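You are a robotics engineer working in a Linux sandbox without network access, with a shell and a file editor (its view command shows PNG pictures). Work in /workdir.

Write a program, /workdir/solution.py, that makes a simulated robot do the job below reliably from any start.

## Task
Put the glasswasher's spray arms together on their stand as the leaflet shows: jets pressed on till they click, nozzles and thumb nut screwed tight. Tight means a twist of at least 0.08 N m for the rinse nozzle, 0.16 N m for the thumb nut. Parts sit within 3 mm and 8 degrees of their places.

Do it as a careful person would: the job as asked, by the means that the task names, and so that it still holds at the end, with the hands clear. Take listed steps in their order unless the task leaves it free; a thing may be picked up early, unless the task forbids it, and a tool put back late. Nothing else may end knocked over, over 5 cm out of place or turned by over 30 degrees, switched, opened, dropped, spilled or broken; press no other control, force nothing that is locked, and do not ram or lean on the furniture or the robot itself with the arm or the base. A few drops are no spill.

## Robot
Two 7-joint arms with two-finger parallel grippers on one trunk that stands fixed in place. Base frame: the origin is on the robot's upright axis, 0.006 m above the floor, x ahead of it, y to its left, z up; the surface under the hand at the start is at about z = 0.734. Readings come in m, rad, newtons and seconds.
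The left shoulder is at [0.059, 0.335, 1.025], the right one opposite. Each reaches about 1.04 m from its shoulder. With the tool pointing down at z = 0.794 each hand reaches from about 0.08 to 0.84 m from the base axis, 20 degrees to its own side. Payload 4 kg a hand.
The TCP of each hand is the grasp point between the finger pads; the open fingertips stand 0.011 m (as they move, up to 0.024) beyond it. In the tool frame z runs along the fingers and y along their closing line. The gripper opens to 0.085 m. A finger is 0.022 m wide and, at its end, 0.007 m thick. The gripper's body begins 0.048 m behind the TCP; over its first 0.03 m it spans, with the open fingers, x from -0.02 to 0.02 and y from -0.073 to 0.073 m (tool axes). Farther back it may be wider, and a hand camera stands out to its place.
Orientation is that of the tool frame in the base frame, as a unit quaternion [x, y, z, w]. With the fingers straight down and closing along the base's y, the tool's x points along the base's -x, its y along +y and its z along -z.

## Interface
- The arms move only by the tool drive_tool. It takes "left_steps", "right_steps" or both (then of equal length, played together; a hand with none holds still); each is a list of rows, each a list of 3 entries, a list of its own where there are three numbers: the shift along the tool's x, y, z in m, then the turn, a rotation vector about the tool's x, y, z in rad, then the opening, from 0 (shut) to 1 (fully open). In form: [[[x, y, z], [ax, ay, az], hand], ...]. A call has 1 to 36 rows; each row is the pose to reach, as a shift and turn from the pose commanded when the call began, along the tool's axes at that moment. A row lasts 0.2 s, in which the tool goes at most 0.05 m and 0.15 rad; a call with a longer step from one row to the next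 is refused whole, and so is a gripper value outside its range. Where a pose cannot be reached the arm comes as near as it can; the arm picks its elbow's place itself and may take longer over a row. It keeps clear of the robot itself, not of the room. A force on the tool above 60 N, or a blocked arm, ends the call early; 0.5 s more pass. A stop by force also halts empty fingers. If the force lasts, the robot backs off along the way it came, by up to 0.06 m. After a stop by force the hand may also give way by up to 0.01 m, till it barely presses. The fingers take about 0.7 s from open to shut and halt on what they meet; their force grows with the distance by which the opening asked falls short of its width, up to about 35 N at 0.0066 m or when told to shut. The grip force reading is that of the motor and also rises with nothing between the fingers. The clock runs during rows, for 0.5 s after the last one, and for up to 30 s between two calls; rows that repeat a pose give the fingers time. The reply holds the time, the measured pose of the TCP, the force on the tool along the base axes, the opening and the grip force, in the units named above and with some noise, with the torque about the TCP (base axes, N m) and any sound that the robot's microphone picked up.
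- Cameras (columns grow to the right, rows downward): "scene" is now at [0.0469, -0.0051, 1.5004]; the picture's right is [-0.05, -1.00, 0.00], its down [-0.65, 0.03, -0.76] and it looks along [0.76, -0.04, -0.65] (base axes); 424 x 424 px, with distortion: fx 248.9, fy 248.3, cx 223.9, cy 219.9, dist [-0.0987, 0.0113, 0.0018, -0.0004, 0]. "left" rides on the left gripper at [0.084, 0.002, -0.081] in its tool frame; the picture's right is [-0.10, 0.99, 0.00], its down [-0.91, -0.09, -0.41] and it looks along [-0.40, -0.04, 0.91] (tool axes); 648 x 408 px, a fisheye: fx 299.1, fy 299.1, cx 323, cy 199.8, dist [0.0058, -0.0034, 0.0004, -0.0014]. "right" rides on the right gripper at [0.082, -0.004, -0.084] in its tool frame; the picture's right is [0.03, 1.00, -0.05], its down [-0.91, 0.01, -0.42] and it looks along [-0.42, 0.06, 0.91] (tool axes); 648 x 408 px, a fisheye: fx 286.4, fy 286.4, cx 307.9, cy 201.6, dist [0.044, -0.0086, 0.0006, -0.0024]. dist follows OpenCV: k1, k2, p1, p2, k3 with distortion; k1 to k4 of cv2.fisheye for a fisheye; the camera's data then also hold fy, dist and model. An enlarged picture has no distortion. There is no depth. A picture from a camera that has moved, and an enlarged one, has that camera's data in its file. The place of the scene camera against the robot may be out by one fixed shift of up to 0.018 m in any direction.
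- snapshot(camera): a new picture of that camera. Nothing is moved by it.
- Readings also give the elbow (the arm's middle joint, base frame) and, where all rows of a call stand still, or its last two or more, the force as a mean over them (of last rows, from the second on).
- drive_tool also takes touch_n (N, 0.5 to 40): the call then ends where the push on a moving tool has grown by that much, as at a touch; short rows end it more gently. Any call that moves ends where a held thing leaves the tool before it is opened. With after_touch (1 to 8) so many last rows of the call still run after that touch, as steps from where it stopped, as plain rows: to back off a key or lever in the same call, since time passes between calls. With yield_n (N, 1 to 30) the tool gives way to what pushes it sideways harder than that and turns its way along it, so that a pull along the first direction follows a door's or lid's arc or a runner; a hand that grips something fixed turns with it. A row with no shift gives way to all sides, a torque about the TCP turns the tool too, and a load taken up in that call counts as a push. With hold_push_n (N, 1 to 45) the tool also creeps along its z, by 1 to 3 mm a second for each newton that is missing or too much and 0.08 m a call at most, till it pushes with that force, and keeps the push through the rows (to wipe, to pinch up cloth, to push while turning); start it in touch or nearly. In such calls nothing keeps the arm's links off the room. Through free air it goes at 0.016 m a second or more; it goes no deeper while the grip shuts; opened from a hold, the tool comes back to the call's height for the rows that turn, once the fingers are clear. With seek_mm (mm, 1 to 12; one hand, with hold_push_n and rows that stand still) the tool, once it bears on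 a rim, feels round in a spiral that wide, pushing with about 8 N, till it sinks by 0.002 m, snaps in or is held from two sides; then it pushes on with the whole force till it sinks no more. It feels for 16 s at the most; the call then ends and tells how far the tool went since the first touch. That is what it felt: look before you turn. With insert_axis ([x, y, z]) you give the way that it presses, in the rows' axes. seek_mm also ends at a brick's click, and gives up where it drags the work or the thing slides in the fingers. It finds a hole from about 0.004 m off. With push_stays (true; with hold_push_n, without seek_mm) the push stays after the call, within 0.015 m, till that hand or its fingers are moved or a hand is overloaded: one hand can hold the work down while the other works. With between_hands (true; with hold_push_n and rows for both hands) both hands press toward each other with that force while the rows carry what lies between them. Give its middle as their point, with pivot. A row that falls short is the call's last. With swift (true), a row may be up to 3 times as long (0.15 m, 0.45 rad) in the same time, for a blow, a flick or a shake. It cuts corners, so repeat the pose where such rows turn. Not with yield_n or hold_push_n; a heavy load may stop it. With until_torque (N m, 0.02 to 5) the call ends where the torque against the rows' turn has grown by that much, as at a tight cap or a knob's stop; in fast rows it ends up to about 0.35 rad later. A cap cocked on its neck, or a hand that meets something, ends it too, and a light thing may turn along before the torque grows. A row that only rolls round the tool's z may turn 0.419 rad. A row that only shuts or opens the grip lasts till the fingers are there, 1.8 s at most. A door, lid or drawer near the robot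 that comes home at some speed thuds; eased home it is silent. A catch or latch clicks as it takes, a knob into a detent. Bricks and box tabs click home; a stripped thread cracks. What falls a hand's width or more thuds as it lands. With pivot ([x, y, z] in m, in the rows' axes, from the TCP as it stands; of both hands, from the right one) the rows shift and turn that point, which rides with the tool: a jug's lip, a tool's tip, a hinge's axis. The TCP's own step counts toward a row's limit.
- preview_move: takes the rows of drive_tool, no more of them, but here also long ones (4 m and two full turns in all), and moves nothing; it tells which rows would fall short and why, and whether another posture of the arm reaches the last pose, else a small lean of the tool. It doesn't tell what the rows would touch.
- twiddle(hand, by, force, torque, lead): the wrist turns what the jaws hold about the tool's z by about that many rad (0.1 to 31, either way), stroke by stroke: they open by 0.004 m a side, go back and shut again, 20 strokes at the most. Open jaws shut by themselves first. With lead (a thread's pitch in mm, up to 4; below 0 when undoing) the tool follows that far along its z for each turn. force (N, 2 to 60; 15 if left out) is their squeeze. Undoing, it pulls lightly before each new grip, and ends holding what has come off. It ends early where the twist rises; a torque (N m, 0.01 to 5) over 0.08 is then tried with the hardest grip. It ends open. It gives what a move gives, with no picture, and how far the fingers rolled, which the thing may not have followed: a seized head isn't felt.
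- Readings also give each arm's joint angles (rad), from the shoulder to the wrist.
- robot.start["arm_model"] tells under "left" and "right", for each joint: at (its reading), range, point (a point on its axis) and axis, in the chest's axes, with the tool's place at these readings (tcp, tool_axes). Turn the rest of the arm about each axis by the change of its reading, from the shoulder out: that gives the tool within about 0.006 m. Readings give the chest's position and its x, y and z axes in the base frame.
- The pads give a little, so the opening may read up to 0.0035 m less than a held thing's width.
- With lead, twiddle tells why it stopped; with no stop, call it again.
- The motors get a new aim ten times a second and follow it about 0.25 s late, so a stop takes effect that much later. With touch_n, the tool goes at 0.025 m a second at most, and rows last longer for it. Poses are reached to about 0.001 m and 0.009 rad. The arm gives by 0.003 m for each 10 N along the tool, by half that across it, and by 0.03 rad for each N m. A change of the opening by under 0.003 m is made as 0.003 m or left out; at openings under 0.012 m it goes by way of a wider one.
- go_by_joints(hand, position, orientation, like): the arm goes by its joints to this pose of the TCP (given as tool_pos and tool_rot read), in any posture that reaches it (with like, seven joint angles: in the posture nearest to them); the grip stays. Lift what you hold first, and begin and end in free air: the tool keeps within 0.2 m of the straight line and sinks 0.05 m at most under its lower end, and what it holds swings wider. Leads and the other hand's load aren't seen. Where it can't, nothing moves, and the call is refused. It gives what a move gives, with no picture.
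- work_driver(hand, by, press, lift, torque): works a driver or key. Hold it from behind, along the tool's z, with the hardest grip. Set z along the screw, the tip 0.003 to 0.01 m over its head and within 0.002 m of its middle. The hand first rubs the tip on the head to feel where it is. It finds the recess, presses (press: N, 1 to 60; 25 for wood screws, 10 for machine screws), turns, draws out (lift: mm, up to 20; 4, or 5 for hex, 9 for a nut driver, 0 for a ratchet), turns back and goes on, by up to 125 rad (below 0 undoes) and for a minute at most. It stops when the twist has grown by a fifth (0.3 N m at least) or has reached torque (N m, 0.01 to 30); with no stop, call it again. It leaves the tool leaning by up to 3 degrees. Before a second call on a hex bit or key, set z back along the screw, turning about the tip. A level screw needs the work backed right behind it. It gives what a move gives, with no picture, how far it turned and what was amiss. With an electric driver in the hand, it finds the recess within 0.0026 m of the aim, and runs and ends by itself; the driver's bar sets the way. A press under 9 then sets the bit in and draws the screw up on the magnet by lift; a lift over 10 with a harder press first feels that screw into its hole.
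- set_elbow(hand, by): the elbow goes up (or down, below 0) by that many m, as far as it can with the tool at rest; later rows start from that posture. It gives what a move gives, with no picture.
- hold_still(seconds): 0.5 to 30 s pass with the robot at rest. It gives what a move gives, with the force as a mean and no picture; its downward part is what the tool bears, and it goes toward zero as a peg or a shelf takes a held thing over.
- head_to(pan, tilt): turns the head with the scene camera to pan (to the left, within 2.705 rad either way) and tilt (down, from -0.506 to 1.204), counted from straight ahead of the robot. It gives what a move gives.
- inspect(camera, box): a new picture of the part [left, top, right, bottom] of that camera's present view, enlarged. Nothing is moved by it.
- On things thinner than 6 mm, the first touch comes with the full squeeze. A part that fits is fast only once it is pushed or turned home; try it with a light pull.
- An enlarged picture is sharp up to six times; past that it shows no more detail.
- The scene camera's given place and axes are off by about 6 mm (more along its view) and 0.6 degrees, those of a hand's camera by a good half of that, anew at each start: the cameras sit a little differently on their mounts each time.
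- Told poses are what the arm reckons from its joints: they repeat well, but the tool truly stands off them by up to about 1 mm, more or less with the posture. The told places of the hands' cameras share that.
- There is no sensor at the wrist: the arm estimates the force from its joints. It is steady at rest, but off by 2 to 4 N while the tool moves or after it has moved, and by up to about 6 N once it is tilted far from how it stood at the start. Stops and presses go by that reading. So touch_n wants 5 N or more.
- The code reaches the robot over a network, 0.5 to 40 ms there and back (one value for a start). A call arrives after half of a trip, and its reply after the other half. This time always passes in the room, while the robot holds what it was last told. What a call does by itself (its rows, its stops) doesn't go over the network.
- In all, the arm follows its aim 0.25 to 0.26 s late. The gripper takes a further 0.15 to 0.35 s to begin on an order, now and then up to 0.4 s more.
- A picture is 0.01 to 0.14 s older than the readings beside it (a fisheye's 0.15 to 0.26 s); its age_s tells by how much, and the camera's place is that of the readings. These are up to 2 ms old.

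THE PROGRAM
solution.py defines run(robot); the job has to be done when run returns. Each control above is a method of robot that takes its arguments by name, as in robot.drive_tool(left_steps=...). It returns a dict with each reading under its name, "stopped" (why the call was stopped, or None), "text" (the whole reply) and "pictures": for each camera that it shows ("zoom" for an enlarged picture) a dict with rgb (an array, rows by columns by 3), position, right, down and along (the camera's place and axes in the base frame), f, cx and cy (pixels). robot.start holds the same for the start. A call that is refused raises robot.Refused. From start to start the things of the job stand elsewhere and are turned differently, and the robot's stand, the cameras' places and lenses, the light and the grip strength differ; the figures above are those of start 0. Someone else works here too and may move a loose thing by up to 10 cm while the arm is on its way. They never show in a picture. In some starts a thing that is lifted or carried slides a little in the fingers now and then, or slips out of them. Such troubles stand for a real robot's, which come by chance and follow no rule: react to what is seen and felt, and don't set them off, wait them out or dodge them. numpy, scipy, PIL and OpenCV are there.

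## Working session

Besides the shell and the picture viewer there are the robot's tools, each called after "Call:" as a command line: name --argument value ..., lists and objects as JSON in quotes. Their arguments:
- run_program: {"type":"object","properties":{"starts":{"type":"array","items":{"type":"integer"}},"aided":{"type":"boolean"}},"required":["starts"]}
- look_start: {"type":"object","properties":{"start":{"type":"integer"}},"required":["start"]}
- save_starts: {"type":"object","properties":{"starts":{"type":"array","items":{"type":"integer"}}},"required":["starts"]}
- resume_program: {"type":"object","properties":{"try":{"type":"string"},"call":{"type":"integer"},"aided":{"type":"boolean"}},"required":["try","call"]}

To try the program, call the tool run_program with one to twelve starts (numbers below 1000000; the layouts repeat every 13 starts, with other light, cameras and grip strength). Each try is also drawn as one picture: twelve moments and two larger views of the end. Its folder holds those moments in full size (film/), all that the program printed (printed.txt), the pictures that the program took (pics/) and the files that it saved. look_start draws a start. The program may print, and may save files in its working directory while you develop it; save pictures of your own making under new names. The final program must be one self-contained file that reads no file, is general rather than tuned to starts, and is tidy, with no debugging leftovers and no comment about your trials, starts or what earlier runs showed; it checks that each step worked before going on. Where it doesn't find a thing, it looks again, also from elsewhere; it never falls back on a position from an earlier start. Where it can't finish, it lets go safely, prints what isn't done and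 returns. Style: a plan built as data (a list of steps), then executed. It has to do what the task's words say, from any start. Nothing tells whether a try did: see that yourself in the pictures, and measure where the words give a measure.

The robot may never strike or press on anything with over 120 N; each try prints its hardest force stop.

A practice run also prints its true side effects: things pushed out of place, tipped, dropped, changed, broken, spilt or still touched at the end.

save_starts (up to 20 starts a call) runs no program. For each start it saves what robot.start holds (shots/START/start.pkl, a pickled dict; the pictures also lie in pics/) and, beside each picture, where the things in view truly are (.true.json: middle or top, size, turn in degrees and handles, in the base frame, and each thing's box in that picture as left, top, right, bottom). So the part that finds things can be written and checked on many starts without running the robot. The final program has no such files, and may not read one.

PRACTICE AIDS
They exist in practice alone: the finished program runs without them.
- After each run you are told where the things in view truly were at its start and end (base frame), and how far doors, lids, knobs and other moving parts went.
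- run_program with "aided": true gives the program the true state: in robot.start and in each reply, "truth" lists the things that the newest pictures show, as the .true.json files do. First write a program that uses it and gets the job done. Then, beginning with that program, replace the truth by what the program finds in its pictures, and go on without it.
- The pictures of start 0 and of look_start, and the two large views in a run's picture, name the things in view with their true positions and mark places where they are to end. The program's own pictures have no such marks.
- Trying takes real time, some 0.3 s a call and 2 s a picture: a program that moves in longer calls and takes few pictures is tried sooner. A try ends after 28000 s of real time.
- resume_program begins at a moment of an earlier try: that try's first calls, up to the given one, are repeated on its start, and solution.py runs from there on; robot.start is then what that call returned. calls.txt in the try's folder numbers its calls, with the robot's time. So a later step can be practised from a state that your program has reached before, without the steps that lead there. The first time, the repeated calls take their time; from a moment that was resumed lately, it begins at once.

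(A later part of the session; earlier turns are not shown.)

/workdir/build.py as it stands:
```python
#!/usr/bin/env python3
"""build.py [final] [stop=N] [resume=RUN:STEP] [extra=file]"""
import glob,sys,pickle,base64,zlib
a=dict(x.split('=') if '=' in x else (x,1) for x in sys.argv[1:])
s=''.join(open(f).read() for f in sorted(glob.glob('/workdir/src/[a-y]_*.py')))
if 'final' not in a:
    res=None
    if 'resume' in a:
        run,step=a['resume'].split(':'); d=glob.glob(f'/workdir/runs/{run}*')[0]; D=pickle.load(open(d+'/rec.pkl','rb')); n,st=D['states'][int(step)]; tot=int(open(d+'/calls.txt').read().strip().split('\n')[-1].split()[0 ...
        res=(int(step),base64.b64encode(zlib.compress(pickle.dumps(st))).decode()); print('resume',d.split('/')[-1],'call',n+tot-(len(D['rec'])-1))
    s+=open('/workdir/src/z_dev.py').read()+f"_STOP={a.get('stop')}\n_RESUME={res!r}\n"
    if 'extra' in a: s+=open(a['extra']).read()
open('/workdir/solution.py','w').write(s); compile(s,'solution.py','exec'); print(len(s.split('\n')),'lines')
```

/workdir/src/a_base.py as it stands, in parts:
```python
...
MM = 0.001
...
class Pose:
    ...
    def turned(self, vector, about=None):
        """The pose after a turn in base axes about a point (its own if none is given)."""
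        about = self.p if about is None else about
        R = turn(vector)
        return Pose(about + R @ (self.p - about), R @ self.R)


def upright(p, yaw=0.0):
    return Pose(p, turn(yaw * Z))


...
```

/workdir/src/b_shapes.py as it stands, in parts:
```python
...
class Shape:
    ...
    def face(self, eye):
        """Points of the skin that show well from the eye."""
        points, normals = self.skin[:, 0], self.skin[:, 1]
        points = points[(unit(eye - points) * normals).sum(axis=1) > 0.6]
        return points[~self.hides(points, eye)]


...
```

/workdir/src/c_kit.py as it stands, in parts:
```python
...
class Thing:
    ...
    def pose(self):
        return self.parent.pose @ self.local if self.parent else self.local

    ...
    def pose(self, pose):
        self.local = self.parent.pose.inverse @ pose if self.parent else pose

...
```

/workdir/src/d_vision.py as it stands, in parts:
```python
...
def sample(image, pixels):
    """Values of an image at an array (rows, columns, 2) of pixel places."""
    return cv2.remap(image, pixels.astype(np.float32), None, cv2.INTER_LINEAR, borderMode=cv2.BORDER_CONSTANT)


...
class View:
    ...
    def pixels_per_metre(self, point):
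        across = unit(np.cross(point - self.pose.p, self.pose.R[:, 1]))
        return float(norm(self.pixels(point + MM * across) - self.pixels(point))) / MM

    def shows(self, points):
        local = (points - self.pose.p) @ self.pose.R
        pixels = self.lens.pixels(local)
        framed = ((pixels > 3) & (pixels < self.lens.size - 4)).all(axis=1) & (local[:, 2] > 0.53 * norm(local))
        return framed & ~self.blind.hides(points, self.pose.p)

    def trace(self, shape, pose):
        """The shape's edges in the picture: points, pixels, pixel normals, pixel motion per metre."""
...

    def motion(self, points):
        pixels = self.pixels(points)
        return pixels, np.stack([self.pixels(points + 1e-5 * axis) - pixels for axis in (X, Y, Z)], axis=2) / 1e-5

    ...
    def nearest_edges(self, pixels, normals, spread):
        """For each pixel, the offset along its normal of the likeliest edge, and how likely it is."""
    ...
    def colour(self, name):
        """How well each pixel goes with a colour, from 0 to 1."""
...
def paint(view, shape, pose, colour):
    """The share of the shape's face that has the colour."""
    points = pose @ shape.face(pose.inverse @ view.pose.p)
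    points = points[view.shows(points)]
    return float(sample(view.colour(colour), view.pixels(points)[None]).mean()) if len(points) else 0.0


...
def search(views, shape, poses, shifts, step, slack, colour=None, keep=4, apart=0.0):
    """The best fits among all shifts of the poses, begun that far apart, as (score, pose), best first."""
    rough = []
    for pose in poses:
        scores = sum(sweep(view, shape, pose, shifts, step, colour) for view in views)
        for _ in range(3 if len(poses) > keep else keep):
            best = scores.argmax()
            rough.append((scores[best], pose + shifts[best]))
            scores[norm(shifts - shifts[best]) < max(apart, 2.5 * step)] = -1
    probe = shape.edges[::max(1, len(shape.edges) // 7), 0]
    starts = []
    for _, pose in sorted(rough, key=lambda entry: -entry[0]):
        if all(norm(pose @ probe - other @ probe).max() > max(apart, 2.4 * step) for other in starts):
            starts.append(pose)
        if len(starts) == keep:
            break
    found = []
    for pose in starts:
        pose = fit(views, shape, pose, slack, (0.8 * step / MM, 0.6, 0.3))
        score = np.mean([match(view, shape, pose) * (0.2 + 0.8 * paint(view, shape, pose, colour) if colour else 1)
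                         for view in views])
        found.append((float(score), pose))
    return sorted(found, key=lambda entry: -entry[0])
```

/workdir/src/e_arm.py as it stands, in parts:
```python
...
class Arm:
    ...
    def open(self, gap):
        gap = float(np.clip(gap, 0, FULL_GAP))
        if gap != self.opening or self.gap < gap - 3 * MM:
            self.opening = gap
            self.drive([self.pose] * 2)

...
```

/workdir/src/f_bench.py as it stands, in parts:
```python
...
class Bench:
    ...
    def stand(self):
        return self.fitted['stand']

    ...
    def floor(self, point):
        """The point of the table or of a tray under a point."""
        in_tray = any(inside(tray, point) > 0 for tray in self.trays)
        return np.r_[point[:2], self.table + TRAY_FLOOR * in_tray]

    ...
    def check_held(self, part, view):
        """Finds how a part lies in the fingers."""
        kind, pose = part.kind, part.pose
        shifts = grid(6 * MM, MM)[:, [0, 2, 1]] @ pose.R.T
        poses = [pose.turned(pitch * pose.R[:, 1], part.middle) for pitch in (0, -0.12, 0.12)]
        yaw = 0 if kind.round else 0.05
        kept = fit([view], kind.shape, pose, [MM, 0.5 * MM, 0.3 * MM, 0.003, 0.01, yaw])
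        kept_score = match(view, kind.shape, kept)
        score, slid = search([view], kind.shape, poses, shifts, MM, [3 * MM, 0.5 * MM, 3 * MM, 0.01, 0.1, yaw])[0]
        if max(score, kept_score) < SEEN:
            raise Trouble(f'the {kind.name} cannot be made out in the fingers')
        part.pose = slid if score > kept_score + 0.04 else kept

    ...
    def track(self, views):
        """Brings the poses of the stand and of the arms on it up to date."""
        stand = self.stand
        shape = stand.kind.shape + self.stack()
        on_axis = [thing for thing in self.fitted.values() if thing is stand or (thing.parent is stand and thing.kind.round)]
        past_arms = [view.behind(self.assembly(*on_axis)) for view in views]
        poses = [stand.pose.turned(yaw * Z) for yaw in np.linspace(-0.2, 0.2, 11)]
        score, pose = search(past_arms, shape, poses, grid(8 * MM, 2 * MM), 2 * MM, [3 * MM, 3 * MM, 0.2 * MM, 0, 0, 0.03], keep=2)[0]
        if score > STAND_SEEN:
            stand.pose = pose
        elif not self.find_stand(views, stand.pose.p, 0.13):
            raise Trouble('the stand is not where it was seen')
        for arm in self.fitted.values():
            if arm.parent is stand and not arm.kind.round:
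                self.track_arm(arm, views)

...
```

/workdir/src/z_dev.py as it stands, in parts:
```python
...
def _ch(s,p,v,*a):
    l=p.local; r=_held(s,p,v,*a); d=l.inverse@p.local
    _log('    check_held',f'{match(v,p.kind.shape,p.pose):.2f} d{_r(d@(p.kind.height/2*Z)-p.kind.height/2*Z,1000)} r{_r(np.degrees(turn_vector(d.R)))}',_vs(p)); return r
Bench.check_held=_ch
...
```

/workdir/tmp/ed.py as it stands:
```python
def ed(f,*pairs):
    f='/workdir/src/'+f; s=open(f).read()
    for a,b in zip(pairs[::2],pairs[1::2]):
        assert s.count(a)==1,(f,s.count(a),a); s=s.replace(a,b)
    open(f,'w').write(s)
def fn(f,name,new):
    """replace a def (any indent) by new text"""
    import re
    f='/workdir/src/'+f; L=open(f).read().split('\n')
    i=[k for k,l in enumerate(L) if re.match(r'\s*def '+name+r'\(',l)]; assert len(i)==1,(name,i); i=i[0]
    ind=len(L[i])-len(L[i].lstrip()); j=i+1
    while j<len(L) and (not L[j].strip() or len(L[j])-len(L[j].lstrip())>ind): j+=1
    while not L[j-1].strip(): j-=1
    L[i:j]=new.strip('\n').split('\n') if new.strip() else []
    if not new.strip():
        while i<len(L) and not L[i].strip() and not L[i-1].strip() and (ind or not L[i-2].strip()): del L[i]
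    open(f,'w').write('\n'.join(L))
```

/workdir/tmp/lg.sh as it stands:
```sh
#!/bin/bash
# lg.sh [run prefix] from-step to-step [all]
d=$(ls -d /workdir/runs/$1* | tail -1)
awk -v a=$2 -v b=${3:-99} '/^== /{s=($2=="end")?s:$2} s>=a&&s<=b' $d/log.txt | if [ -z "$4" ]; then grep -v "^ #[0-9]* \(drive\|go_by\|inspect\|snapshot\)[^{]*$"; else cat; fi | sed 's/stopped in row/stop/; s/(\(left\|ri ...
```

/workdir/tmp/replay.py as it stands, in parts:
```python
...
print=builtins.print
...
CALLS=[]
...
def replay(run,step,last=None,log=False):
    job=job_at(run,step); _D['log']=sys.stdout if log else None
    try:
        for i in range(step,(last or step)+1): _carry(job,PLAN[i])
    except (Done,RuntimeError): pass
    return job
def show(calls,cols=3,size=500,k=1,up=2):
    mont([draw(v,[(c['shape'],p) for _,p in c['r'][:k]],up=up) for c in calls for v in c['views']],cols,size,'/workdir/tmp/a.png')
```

```bash
cd /workdir && tmp/lg.sh 0 4 29
```

```text
== 6 put on the wash arm (call 2, t 0, cpu 0, wall 1)
 choose_grasp left lean 0.42 at [-53 0 29] twist -0.24->-0.63 stretch 0.511->0.549
 search check_loose [0.74 0.64]
 check_loose wash arm err[1.0 0.2 0.2] yaw -0.4 tilt 0.0/0
 #11 drive l n=12 t=238 p=[691.8 364.4 767.3] F=[-1 -1 2] gap=41.3 q3=-0.03 q4=1.62 q7=0.7 {'touch_n': 8} 
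 search check_held [0.82 0.82 0.82 0.82]
 check_held 0.83 d[-0.1 0.3 0.4] r[-0.0 0.0 -0.3] wash arm err[0.7 -0.3 0.7] yaw -0.6 tilt 0.4/0
 search track [0.68 0.67]
 track [602.5 -93.3 734.4] 109.1 stand err[0.5 -0.3 1.0] yaw 0.1 tilt 0.0/0
 search check_held [0.83 0.83 0.83 0.83]
 check_held 0.83 d[-0.2 -0.3 -0.1] r[0.0 0.2 -0.0] wash arm err[0.5 0.4 0.8] yaw -0.0 tilt 0.2/0
 search track [0.57 0.54]
 track [602.5 -93.6 735.3] 108.9 stand err[0.5 -0.6 1.9] yaw -0.1 tilt 0.0/0
 sight [602.3 -93.7 881.7] moved [-0.2 -0.1 1.2]
 #21 drive l n=36 t=263 p=[584.6 -42.8 858.5] F=[0 0 -1] gap=30.8 q3=-0.26 q4=1.43 q7=0.9 {'touch_n': 7} 
 #22 drive l n=36 t=271 p=[584.6 -43.5 805.2] F=[0 -0 -1] gap=30.8 q3=-0.27 q4=1.46 q7=0.9 {'touch_n': 7} 
 #23 drive l n=2 t=272 p=[584.8 -43.6 802.7] F=[0 -0 -1] gap=30.8 q3=-0.27 q4=1.47 q7=0.9 {'touch_n': 7} 
 search track [0.48 0.47]
 search track_arm [0.61 0.61 0.60]
 track [602.8 -93.9 735.2] 108.4 stand err[0.8 -0.9 1.8] yaw -0.6 tilt 0.0/0; rel 0.5 wash arm err[0.7 -0.9 0.2] yaw -0.1 tilt 0.3/0
 search height_on [0.64 0.63 0.62]
 height_on (np.float64(-2.9), 'wash arm err[0.7 -0.9 0.2] yaw -0.1 tilt 0.3/0')
== 7 click on jet 1 (call 28, t 281, cpu 2, wall 45)
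 choose_grasp left lean 0.42 at [-7 0 30] twist 0.00->-0.50 stretch 0.600->0.690
 search check_loose [0.83 0.34]
 check_loose jet err[0.1 0.9 0.4] tilt 0.0/0
 #35 drive l n=10 t=294 p=[770.2 180.1 767.2] F=[0 1 1] gap=31.3 q3=0.10 q4=1.25 q7=0.1 {'touch_n': 8} 
 search check_held [0.73 0.73 0.73 0.61]
 check_held 0.73 d[0.2 1.0 -0.0] r[-0.1 -0.1 -0.0] jet err[1.5 0.5 -0.2] tilt 0.5/1
 search track [0.56 0.55]
 search track_arm [0.64 0.63 0.63]
 track [603.1 -92.1 735.2] 107.9 stand err[1.1 0.9 1.8] yaw -1.1 tilt 0.0/0; rel 0.9 wash arm err[1.2 0.4 1.0] yaw -0.2 tilt 0.3/0
 search check_held [0.80 0.80 0.80 0.70]
 check_held 0.80 d[0.4 -0.5 -0.0] r[-0.0 0.2 0.0] jet err[1.1 0.2 -0.0] tilt 0.4/0
 search track [0.54 0.53]
 search track_arm [0.60 0.60 0.60]
 track [603.0 -91.9 735.0] 108.7 stand err[1.0 1.1 1.6] yaw -0.3 tilt 0.0/0; rel 0.0 wash arm err[1.1 0.5 1.3] yaw -0.3 tilt 0.9/0
 sight [644.4 -214.0 798.9] moved [0.1 -0.0 -0.0]
 #45 drive l n=18 t=313 p=[642.3 -208.1 816.6] F=[-0 1 3] gap=18.9 q3=-0.26 q4=0.73 q7=0.6 {'touch_n': 7} stop 16 : touch
 #50 drive l n=2 t=318 p=[643.8 -207.7 813.6] F=[-2 5 14] gap=18.9 q3=-0.26 q4=0.74 q7=0.6 {'heard': 'snap'} 
 search track [0.56 0.55]
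 search track_arm [0.76 0.76 0.76]
 track [604.0 -92.1 735.4] 108.0 stand err[2.0 0.9 1.9] yaw -1.0 tilt 0.0/0; rel -1.5 wash arm err[1.6 0.5 0.9] yaw -0.5 tilt 0.6/0
 search height_on [0.82 0.81 0.81]
 height_on (np.float64(0.6), 'jet err[1.1 -0.3 -0.3] tilt 0.6/0')
== 8 click on jet 2 (call 55, t 325, cpu 4, wall 86)
 choose_grasp left lean 0.30 at [-5 0 29] twist 0.00->-0.28 stretch 0.533->0.661
 search check_loose [0.87 0.17]
 check_loose jet err[0.6 0.1 0.5] tilt 0.0/0
 #62 drive l n=10 t=340 p=[670.9 204.1 767.6] F=[0 1 1] gap=31.3 q3=0.09 q4=1.54 q7=0.1 {'touch_n': 8} 
 search check_held [0.66 0.66 0.66 0.54]
 check_held 0.66 d[-0.1 0.5 0.0] r[0.0 0.1 -0.0] jet err[0.1 0.5 -0.3] tilt 0.2/0
 search track [0.61 0.58]
 search track_arm [0.60 0.59 0.59]
 track [602.4 -91.7 735.3] 108.6 stand err[0.4 1.3 1.9] yaw -0.4 tilt 0.0/0; rel -2.0 wash arm err[0.2 0.6 1.1] yaw -0.4 tilt 0.1/0
 search check_held [0.77 0.77 0.77 0.76]
 check_held 0.76 d[0.1 -0.1 -0.1] r[-0.0 0.3 0.0] jet err[0.6 -0.1 -0.3] tilt 0.3/0
 search track [0.66 0.50]
 search track_arm [0.65 0.65 0.65]
 track [602.5 -91.9 735.7] 108.6 stand err[0.5 1.1 2.3] yaw -0.4 tilt 0.0/0; rel -1.9 wash arm err[0.5 0.3 0.9] yaw -0.4 tilt 0.5/0
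 sight [622.4 -159.1 800.8] moved [0.0 -0.1 -0.0]
 #72 drive l n=17 t=359 p=[619.6 -155.2 819.5] F=[0 1 1] gap=18.9 q3=-0.09 q4=0.96 q7=0.3 {'touch_n': 7} stop 15 : touch
 #78 drive l n=2 t=364 p=[621.4 -155.3 816.4] F=[-2 6 17] gap=18.9 q3=-0.09 q4=0.97 q7=0.3 {'heard': 'snap'} 
 search track [0.50 0.50]
 search track_arm [0.58 0.58 0.58]
 track [602.7 -91.8 735.7] 108.0 stand err[0.7 1.2 2.3] yaw -1.0 tilt 0.0/0; rel 1.2 wash arm err[0.5 0.5 1.1] yaw 0.2 tilt 0.6/0
 search height_on [0.71 0.70 0.70]
 height_on (np.float64(0.5), 'jet err[0.2 0.1 0.1] tilt 0.6/0')
== 9 click on jet 3 (call 83, t 372, cpu 6, wall 129)
 choose_grasp left lean 0.15 at [-2 0 28] twist 0.00->0.39 stretch 0.586->0.594
 search check_loose [0.89 0.89]
 check_loose jet err[-0.4 0.3 0.4] tilt 0.0/0
 #90 drive l n=10 t=386 p=[687.5 272.7 765.8] F=[1 -0 0] gap=31.3 q3=0.10 q4=1.32 q7=0.1 {'touch_n': 8} 
 search check_held [0.54 0.54 0.54 0.53]
 check_held 0.55 d[-0.0 0.5 -0.1] r[-0.0 -0.2 -0.0] jet err[0.4 0.1 0.5] tilt 0.4/0
 search track [0.52 0.52]
 search track_arm [0.66 0.65 0.65]
 track [601.9 -92.1 735.7] 108.2 stand err[-0.1 0.9 2.2] yaw -0.8 tilt 0.0/0; rel 0.8 wash arm err[-0.2 0.4 1.5] yaw 0.1 tilt 0.8/0
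 search check_held [0.76 0.76 0.76 0.76]
 check_held 0.75 d[0.0 0.1 -0.0] r[-0.1 0.7 0.0] jet err[-0.5 0.7 0.5] tilt 0.5/0
 search track [0.48 0.47]
 search track_arm [0.63 0.62 0.56]
 track [601.7 -91.9 735.7] 109.9 stand err[-0.3 1.1 2.3] yaw 0.9 tilt 0.0/0; rel -0.7 wash arm err[-0.3 0.2 1.3] yaw 0.2 tilt 0.4/0
 sight [579.0 -27.1 800.9] moved [0.1 0.1 0.5]
 #100 drive l n=17 t=404 p=[577.4 -27.2 818.1] F=[-0 1 1] gap=19.2 q3=0.19 q4=1.29 q7=-0.4 {'touch_n': 7} stop 15 : touch
 #104 drive l n=2 t=407 p=[578.8 -26.4 815.9] F=[-4 6 15] gap=19.2 q3=0.19 q4=1.30 q7=-0.4 {'heard': 'snap'} 
 search track [0.44 0.43]
 search track_arm [0.55 0.55 0.45]
 track [602.4 -92.0 735.6] 107.9 stand err[0.4 1.0 2.1] yaw -1.1 tilt 0.0/0; rel -0.5 wash arm err[0.2 1.0 1.6] yaw -0.6 tilt 0.7/0
 search height_on [0.61 0.59 0.58]
 height_on (np.float64(-0.4), 'jet err[0.4 1.2 -0.6] tilt 0.7/0')
== 10 click on jet 4 (call 109, t 414, cpu 8, wall 171)
 choose_grasp left lean 0.15 at [-2 0 28] twist 0.00->-0.72 stretch 0.688->0.560
 search check_loose [0.86 0.14]
 check_loose jet err[0.5 0.4 0.4] tilt 0.0/0
 #116 drive l n=10 t=428 p=[789.0 259.2 767.0] F=[0 0 0] gap=31.3 q3=0.13 q4=0.73 q7=0.1 {'touch_n': 8} 
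 search check_held [0.61 0.61 0.61 0.61]
 check_held 0.60 d[-0.2 0.7 -0.2] r[-0.1 0.4 0.0] jet err[0.7 0.5 0.1] tilt 0.6/0
 search track [0.63 0.58]
 search track_arm [0.79 0.79 0.79]
 track [601.3 -94.3 735.6] 108.5 stand err[-0.7 -1.3 2.2] yaw -0.5 tilt 0.0/0; rel -1.3 wash arm err[0.1 -0.3 1.8] yaw -0.8 tilt 0.4/0
 search check_held [0.77 0.76 0.76 0.76]
 check_held 0.76 d[0.2 -0.4 0.1] r[-0.0 0.1 0.0] jet err[0.9 0.1 0.1] tilt 0.2/0
 search track [0.32 0.29]
 candidates None r=27 0.14 0.13 0.10 0.08 0.07
 find_stand False
!! click on jet 4: the stand is not where it was seen
ost recent call last):
 File "solution.py", line 1674, in run
 try: _run(_Rec(robot))
 ~~~~^^^^^^^^^^^^^
 File "solution.py", line 1577, in run
 left = list(itertools.dropwhile(lambda step: carry_out(job, step), PLAN))
 File "solution.py", line 1577, in <lambda>
 left = list(itertools.dropwhile(lambda step: carry_out(job, step), PLAN))
 ~~~~~~~~~^^^^^^^^^^^
 File "solution.py", line 1670, in carry_out
 return _carry(job,step)
 File "solution.py", line 1571, in carry_out
 job.recover()
 ~~~~~~~~~~~^^
 File "solution.py", line 1526, in recover
 raise RuntimeError('no recovery yet')
RuntimeError: no recovery yet

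== end (call 122, t 438, cpu 12, wall 195)
```

```bash
cd /workdir && cat > tmp/t.py <<'E'
exec(open('/workdir/tmp/replay.py').read())
job=replay('022',9,10)
c=[c for c in CALLS if c['who']=='track']
print([(x['n'],round(x['r'][0][0],2)) for x in c])
show([c[1],c[-1]],2,750)
E
python3 tmp/t.py
```

```text
click on jet 4: the stand is not where it was seen
[(94, 0.52), (96, 0.48), (109, 0.44), (120, 0.63), (122, 0.32)]
```

View /workdir/tmp/a.png

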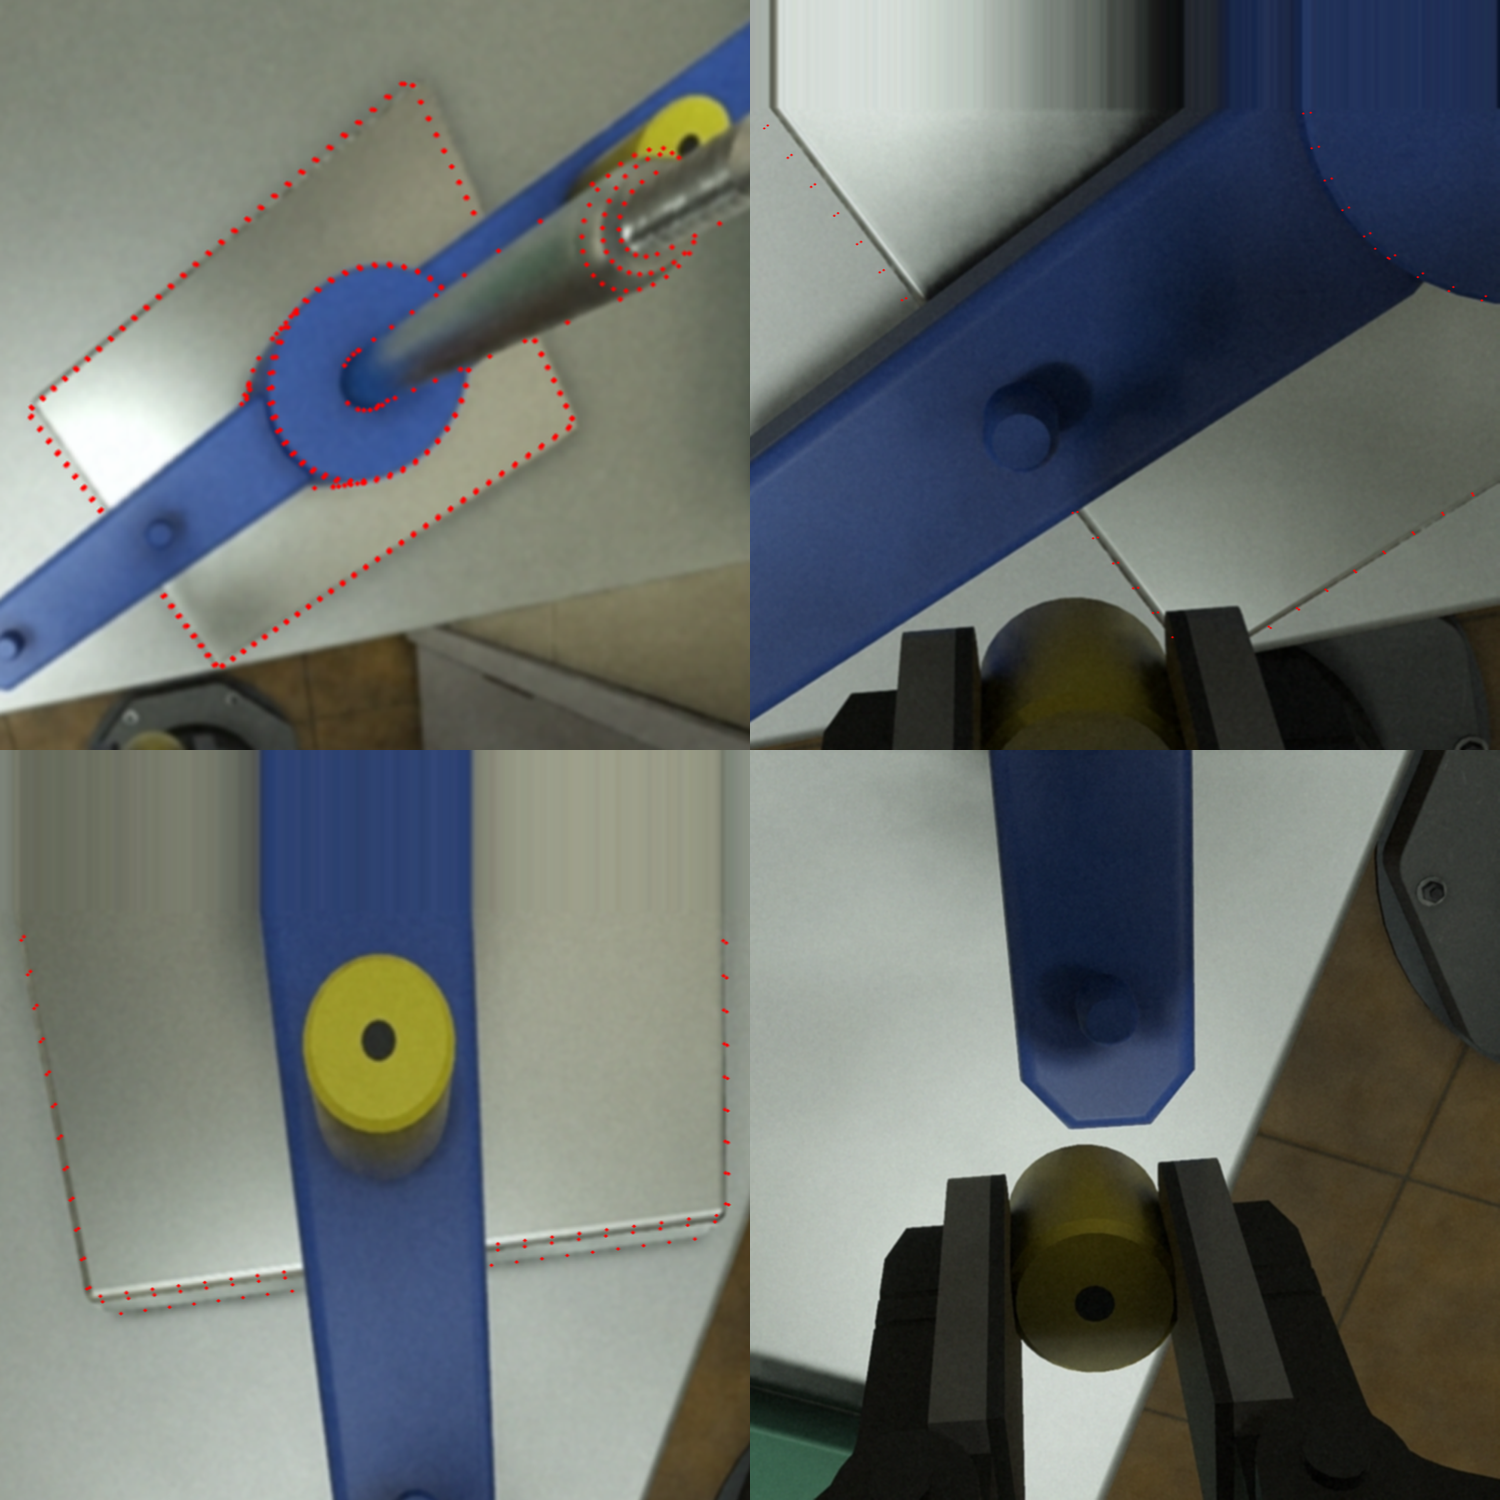

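```bash
cd /workdir && cat > tmp/e.py <<'E'
exec(open('/workdir/tmp/ed.py').read())
fn('d_vision.py','match','''
def match(views, shape, pose, colour=None):
    """The share of the shape's edges that the pictures bear out, less if its face has not the colour."""
    edges, paint = [], []
    for view in views:
        points, pixels, normals, _ = view.trace(shape, pose)
        if len(points):
            spread = max(0.9, 0.35 * MM * view.pixels_per_metre(points.mean(axis=0)))
            edges.extend(view.nearest_edges(pixels, normals, spread)[1])
        points = view.face(shape, pose) if colour else []
        if len(points):
            paint.extend(sample(view.colour(colour), view.pixels(points)[None])[0])
    return float(sum(edges) / max(len(edges), 24) * (0.2 + 0.8 * np.mean(paint) if paint else 1))
''')
fn('d_vision.py','paint','')
ed('d_vision.py','''    def motion(self, points):''','''    def face(self, shape, pose):
        points = pose @ shape.face(pose.inverse @ self.pose.p)
        return points[self.shows(points)]

    def motion(self, points):''','''        points = pose @ shape.face(pose.inverse @ view.pose.p)
        pixels, motion = view.motion(points[view.shows(points)])
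''','''        pixels, motion = view.motion(view.face(shape, pose))
''','''        score = np.mean([match(view, shape, pose) * (0.2 + 0.8 * paint(view, shape, pose, colour) if colour else 1)
                         for view in views])
        found.append((float(score), pose))
''','''        found.append((match(views, shape, pose, colour), pose))
''')
ed('f_bench.py','match(view, kind.shape, kept)','match([view], kind.shape, kept)',
'poses = [stand.pose.turned(yaw * Z) for yaw in np.linspace(-0.2, 0.2, 11)]','poses = [upright(self.floor(stand.pose.p), stand.pose.yaw + yaw) for yaw in np.linspace(-0.2, 0.2, 11)]')
ed('z_dev.py','match(v,p.kind','match([v],p.kind')
E
python3 tmp/e.py && ./build.py resume=022:10
```

```text
resume 022_start0 call 220
1680 lines
```

Call:
resume_program --try "022_start0" --call 220 --aided true

```text
start 0: the program ran to its end; ended at 1425 s after 296 calls; force stops 0; side effects: none; picture: runs/023_start0/film.png
truly, at the start (base frame, m): spindle stand middle [0.729, -0.067, 0.806], turned -69.0 degrees; bearing bush middle [0.573, -0.329, 0.745], turned -89.0 degrees; wash arm middle [0.743, 0.354, 0.752], turned -10.0 degrees; spacer sleeve middle [0.744, -0.363, 0.754], turned 157.0 degrees; rinse arm middle [0.677, -0.484, 0.749], turned -16.0 degrees; bearing bush middle [0.548, -0.384, 0.745], turned 11.0 degrees; wash jet middle [0.791, 0.259, 0.747], turned 75.0 degrees; wash jet middle [0.689, 0.273, 0.747], turned -137.0 degrees; wash jet middle [0.675, 0.203, 0.747], turned 87.0 degrees; wash jet middle [0.776, 0.178, 0.747], turned 176.0 degrees; rinse nozzle middle [0.655, -0.345, 0.749], turned 145.0 degrees; rinse nozzle middle [0.632, -0.388, 0.749], turned -6.0 degrees; thumb nut middle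 [0.718, -0.422, 0.748], turned -159.0 degrees; parts tray middle [0.673, -0.405, 0.741], turned -95.0 degrees; parts tray middle [0.736, 0.269, 0.741], turned -93.0 degrees
truly, at the end (base frame, m): spindle stand middle [0.71, -0.07, 0.806], turned -60.0 degrees; bearing bush middle [0.71, -0.07, 0.763], turned -17.0 degrees; wash arm middle [0.709, -0.07, 0.785], turned -60.0 degrees; spacer sleeve middle [0.709, -0.07, 0.812], turned -167.0 degrees; rinse arm middle [0.709, -0.07, 0.84], turned 29.0 degrees; bearing bush middle [0.709, -0.07, 0.857], turned 175.0 degrees; wash jet middle [0.646, 0.041, 0.801], turned 21.0 degrees; wash jet middle [0.675, -0.01, 0.801], turned -129.0 degrees; wash jet middle [0.744, -0.13, 0.801], turned 56.0 degrees; wash jet middle [0.773, -0.181, 0.801], turned 127.0 degrees; rinse nozzle middle [0.798, -0.021, 0.854], turned 128.0 degrees; rinse nozzle middle [0.621, -0.12, 0.854], turned 9.0 degrees; thumb nut middle [0.71, -0.07, 0.876], turned 173.0 degrees; parts tray middle [0.673, -0.405, 0.741], turned -95.0 degrees
The spray arms are assembled.
```

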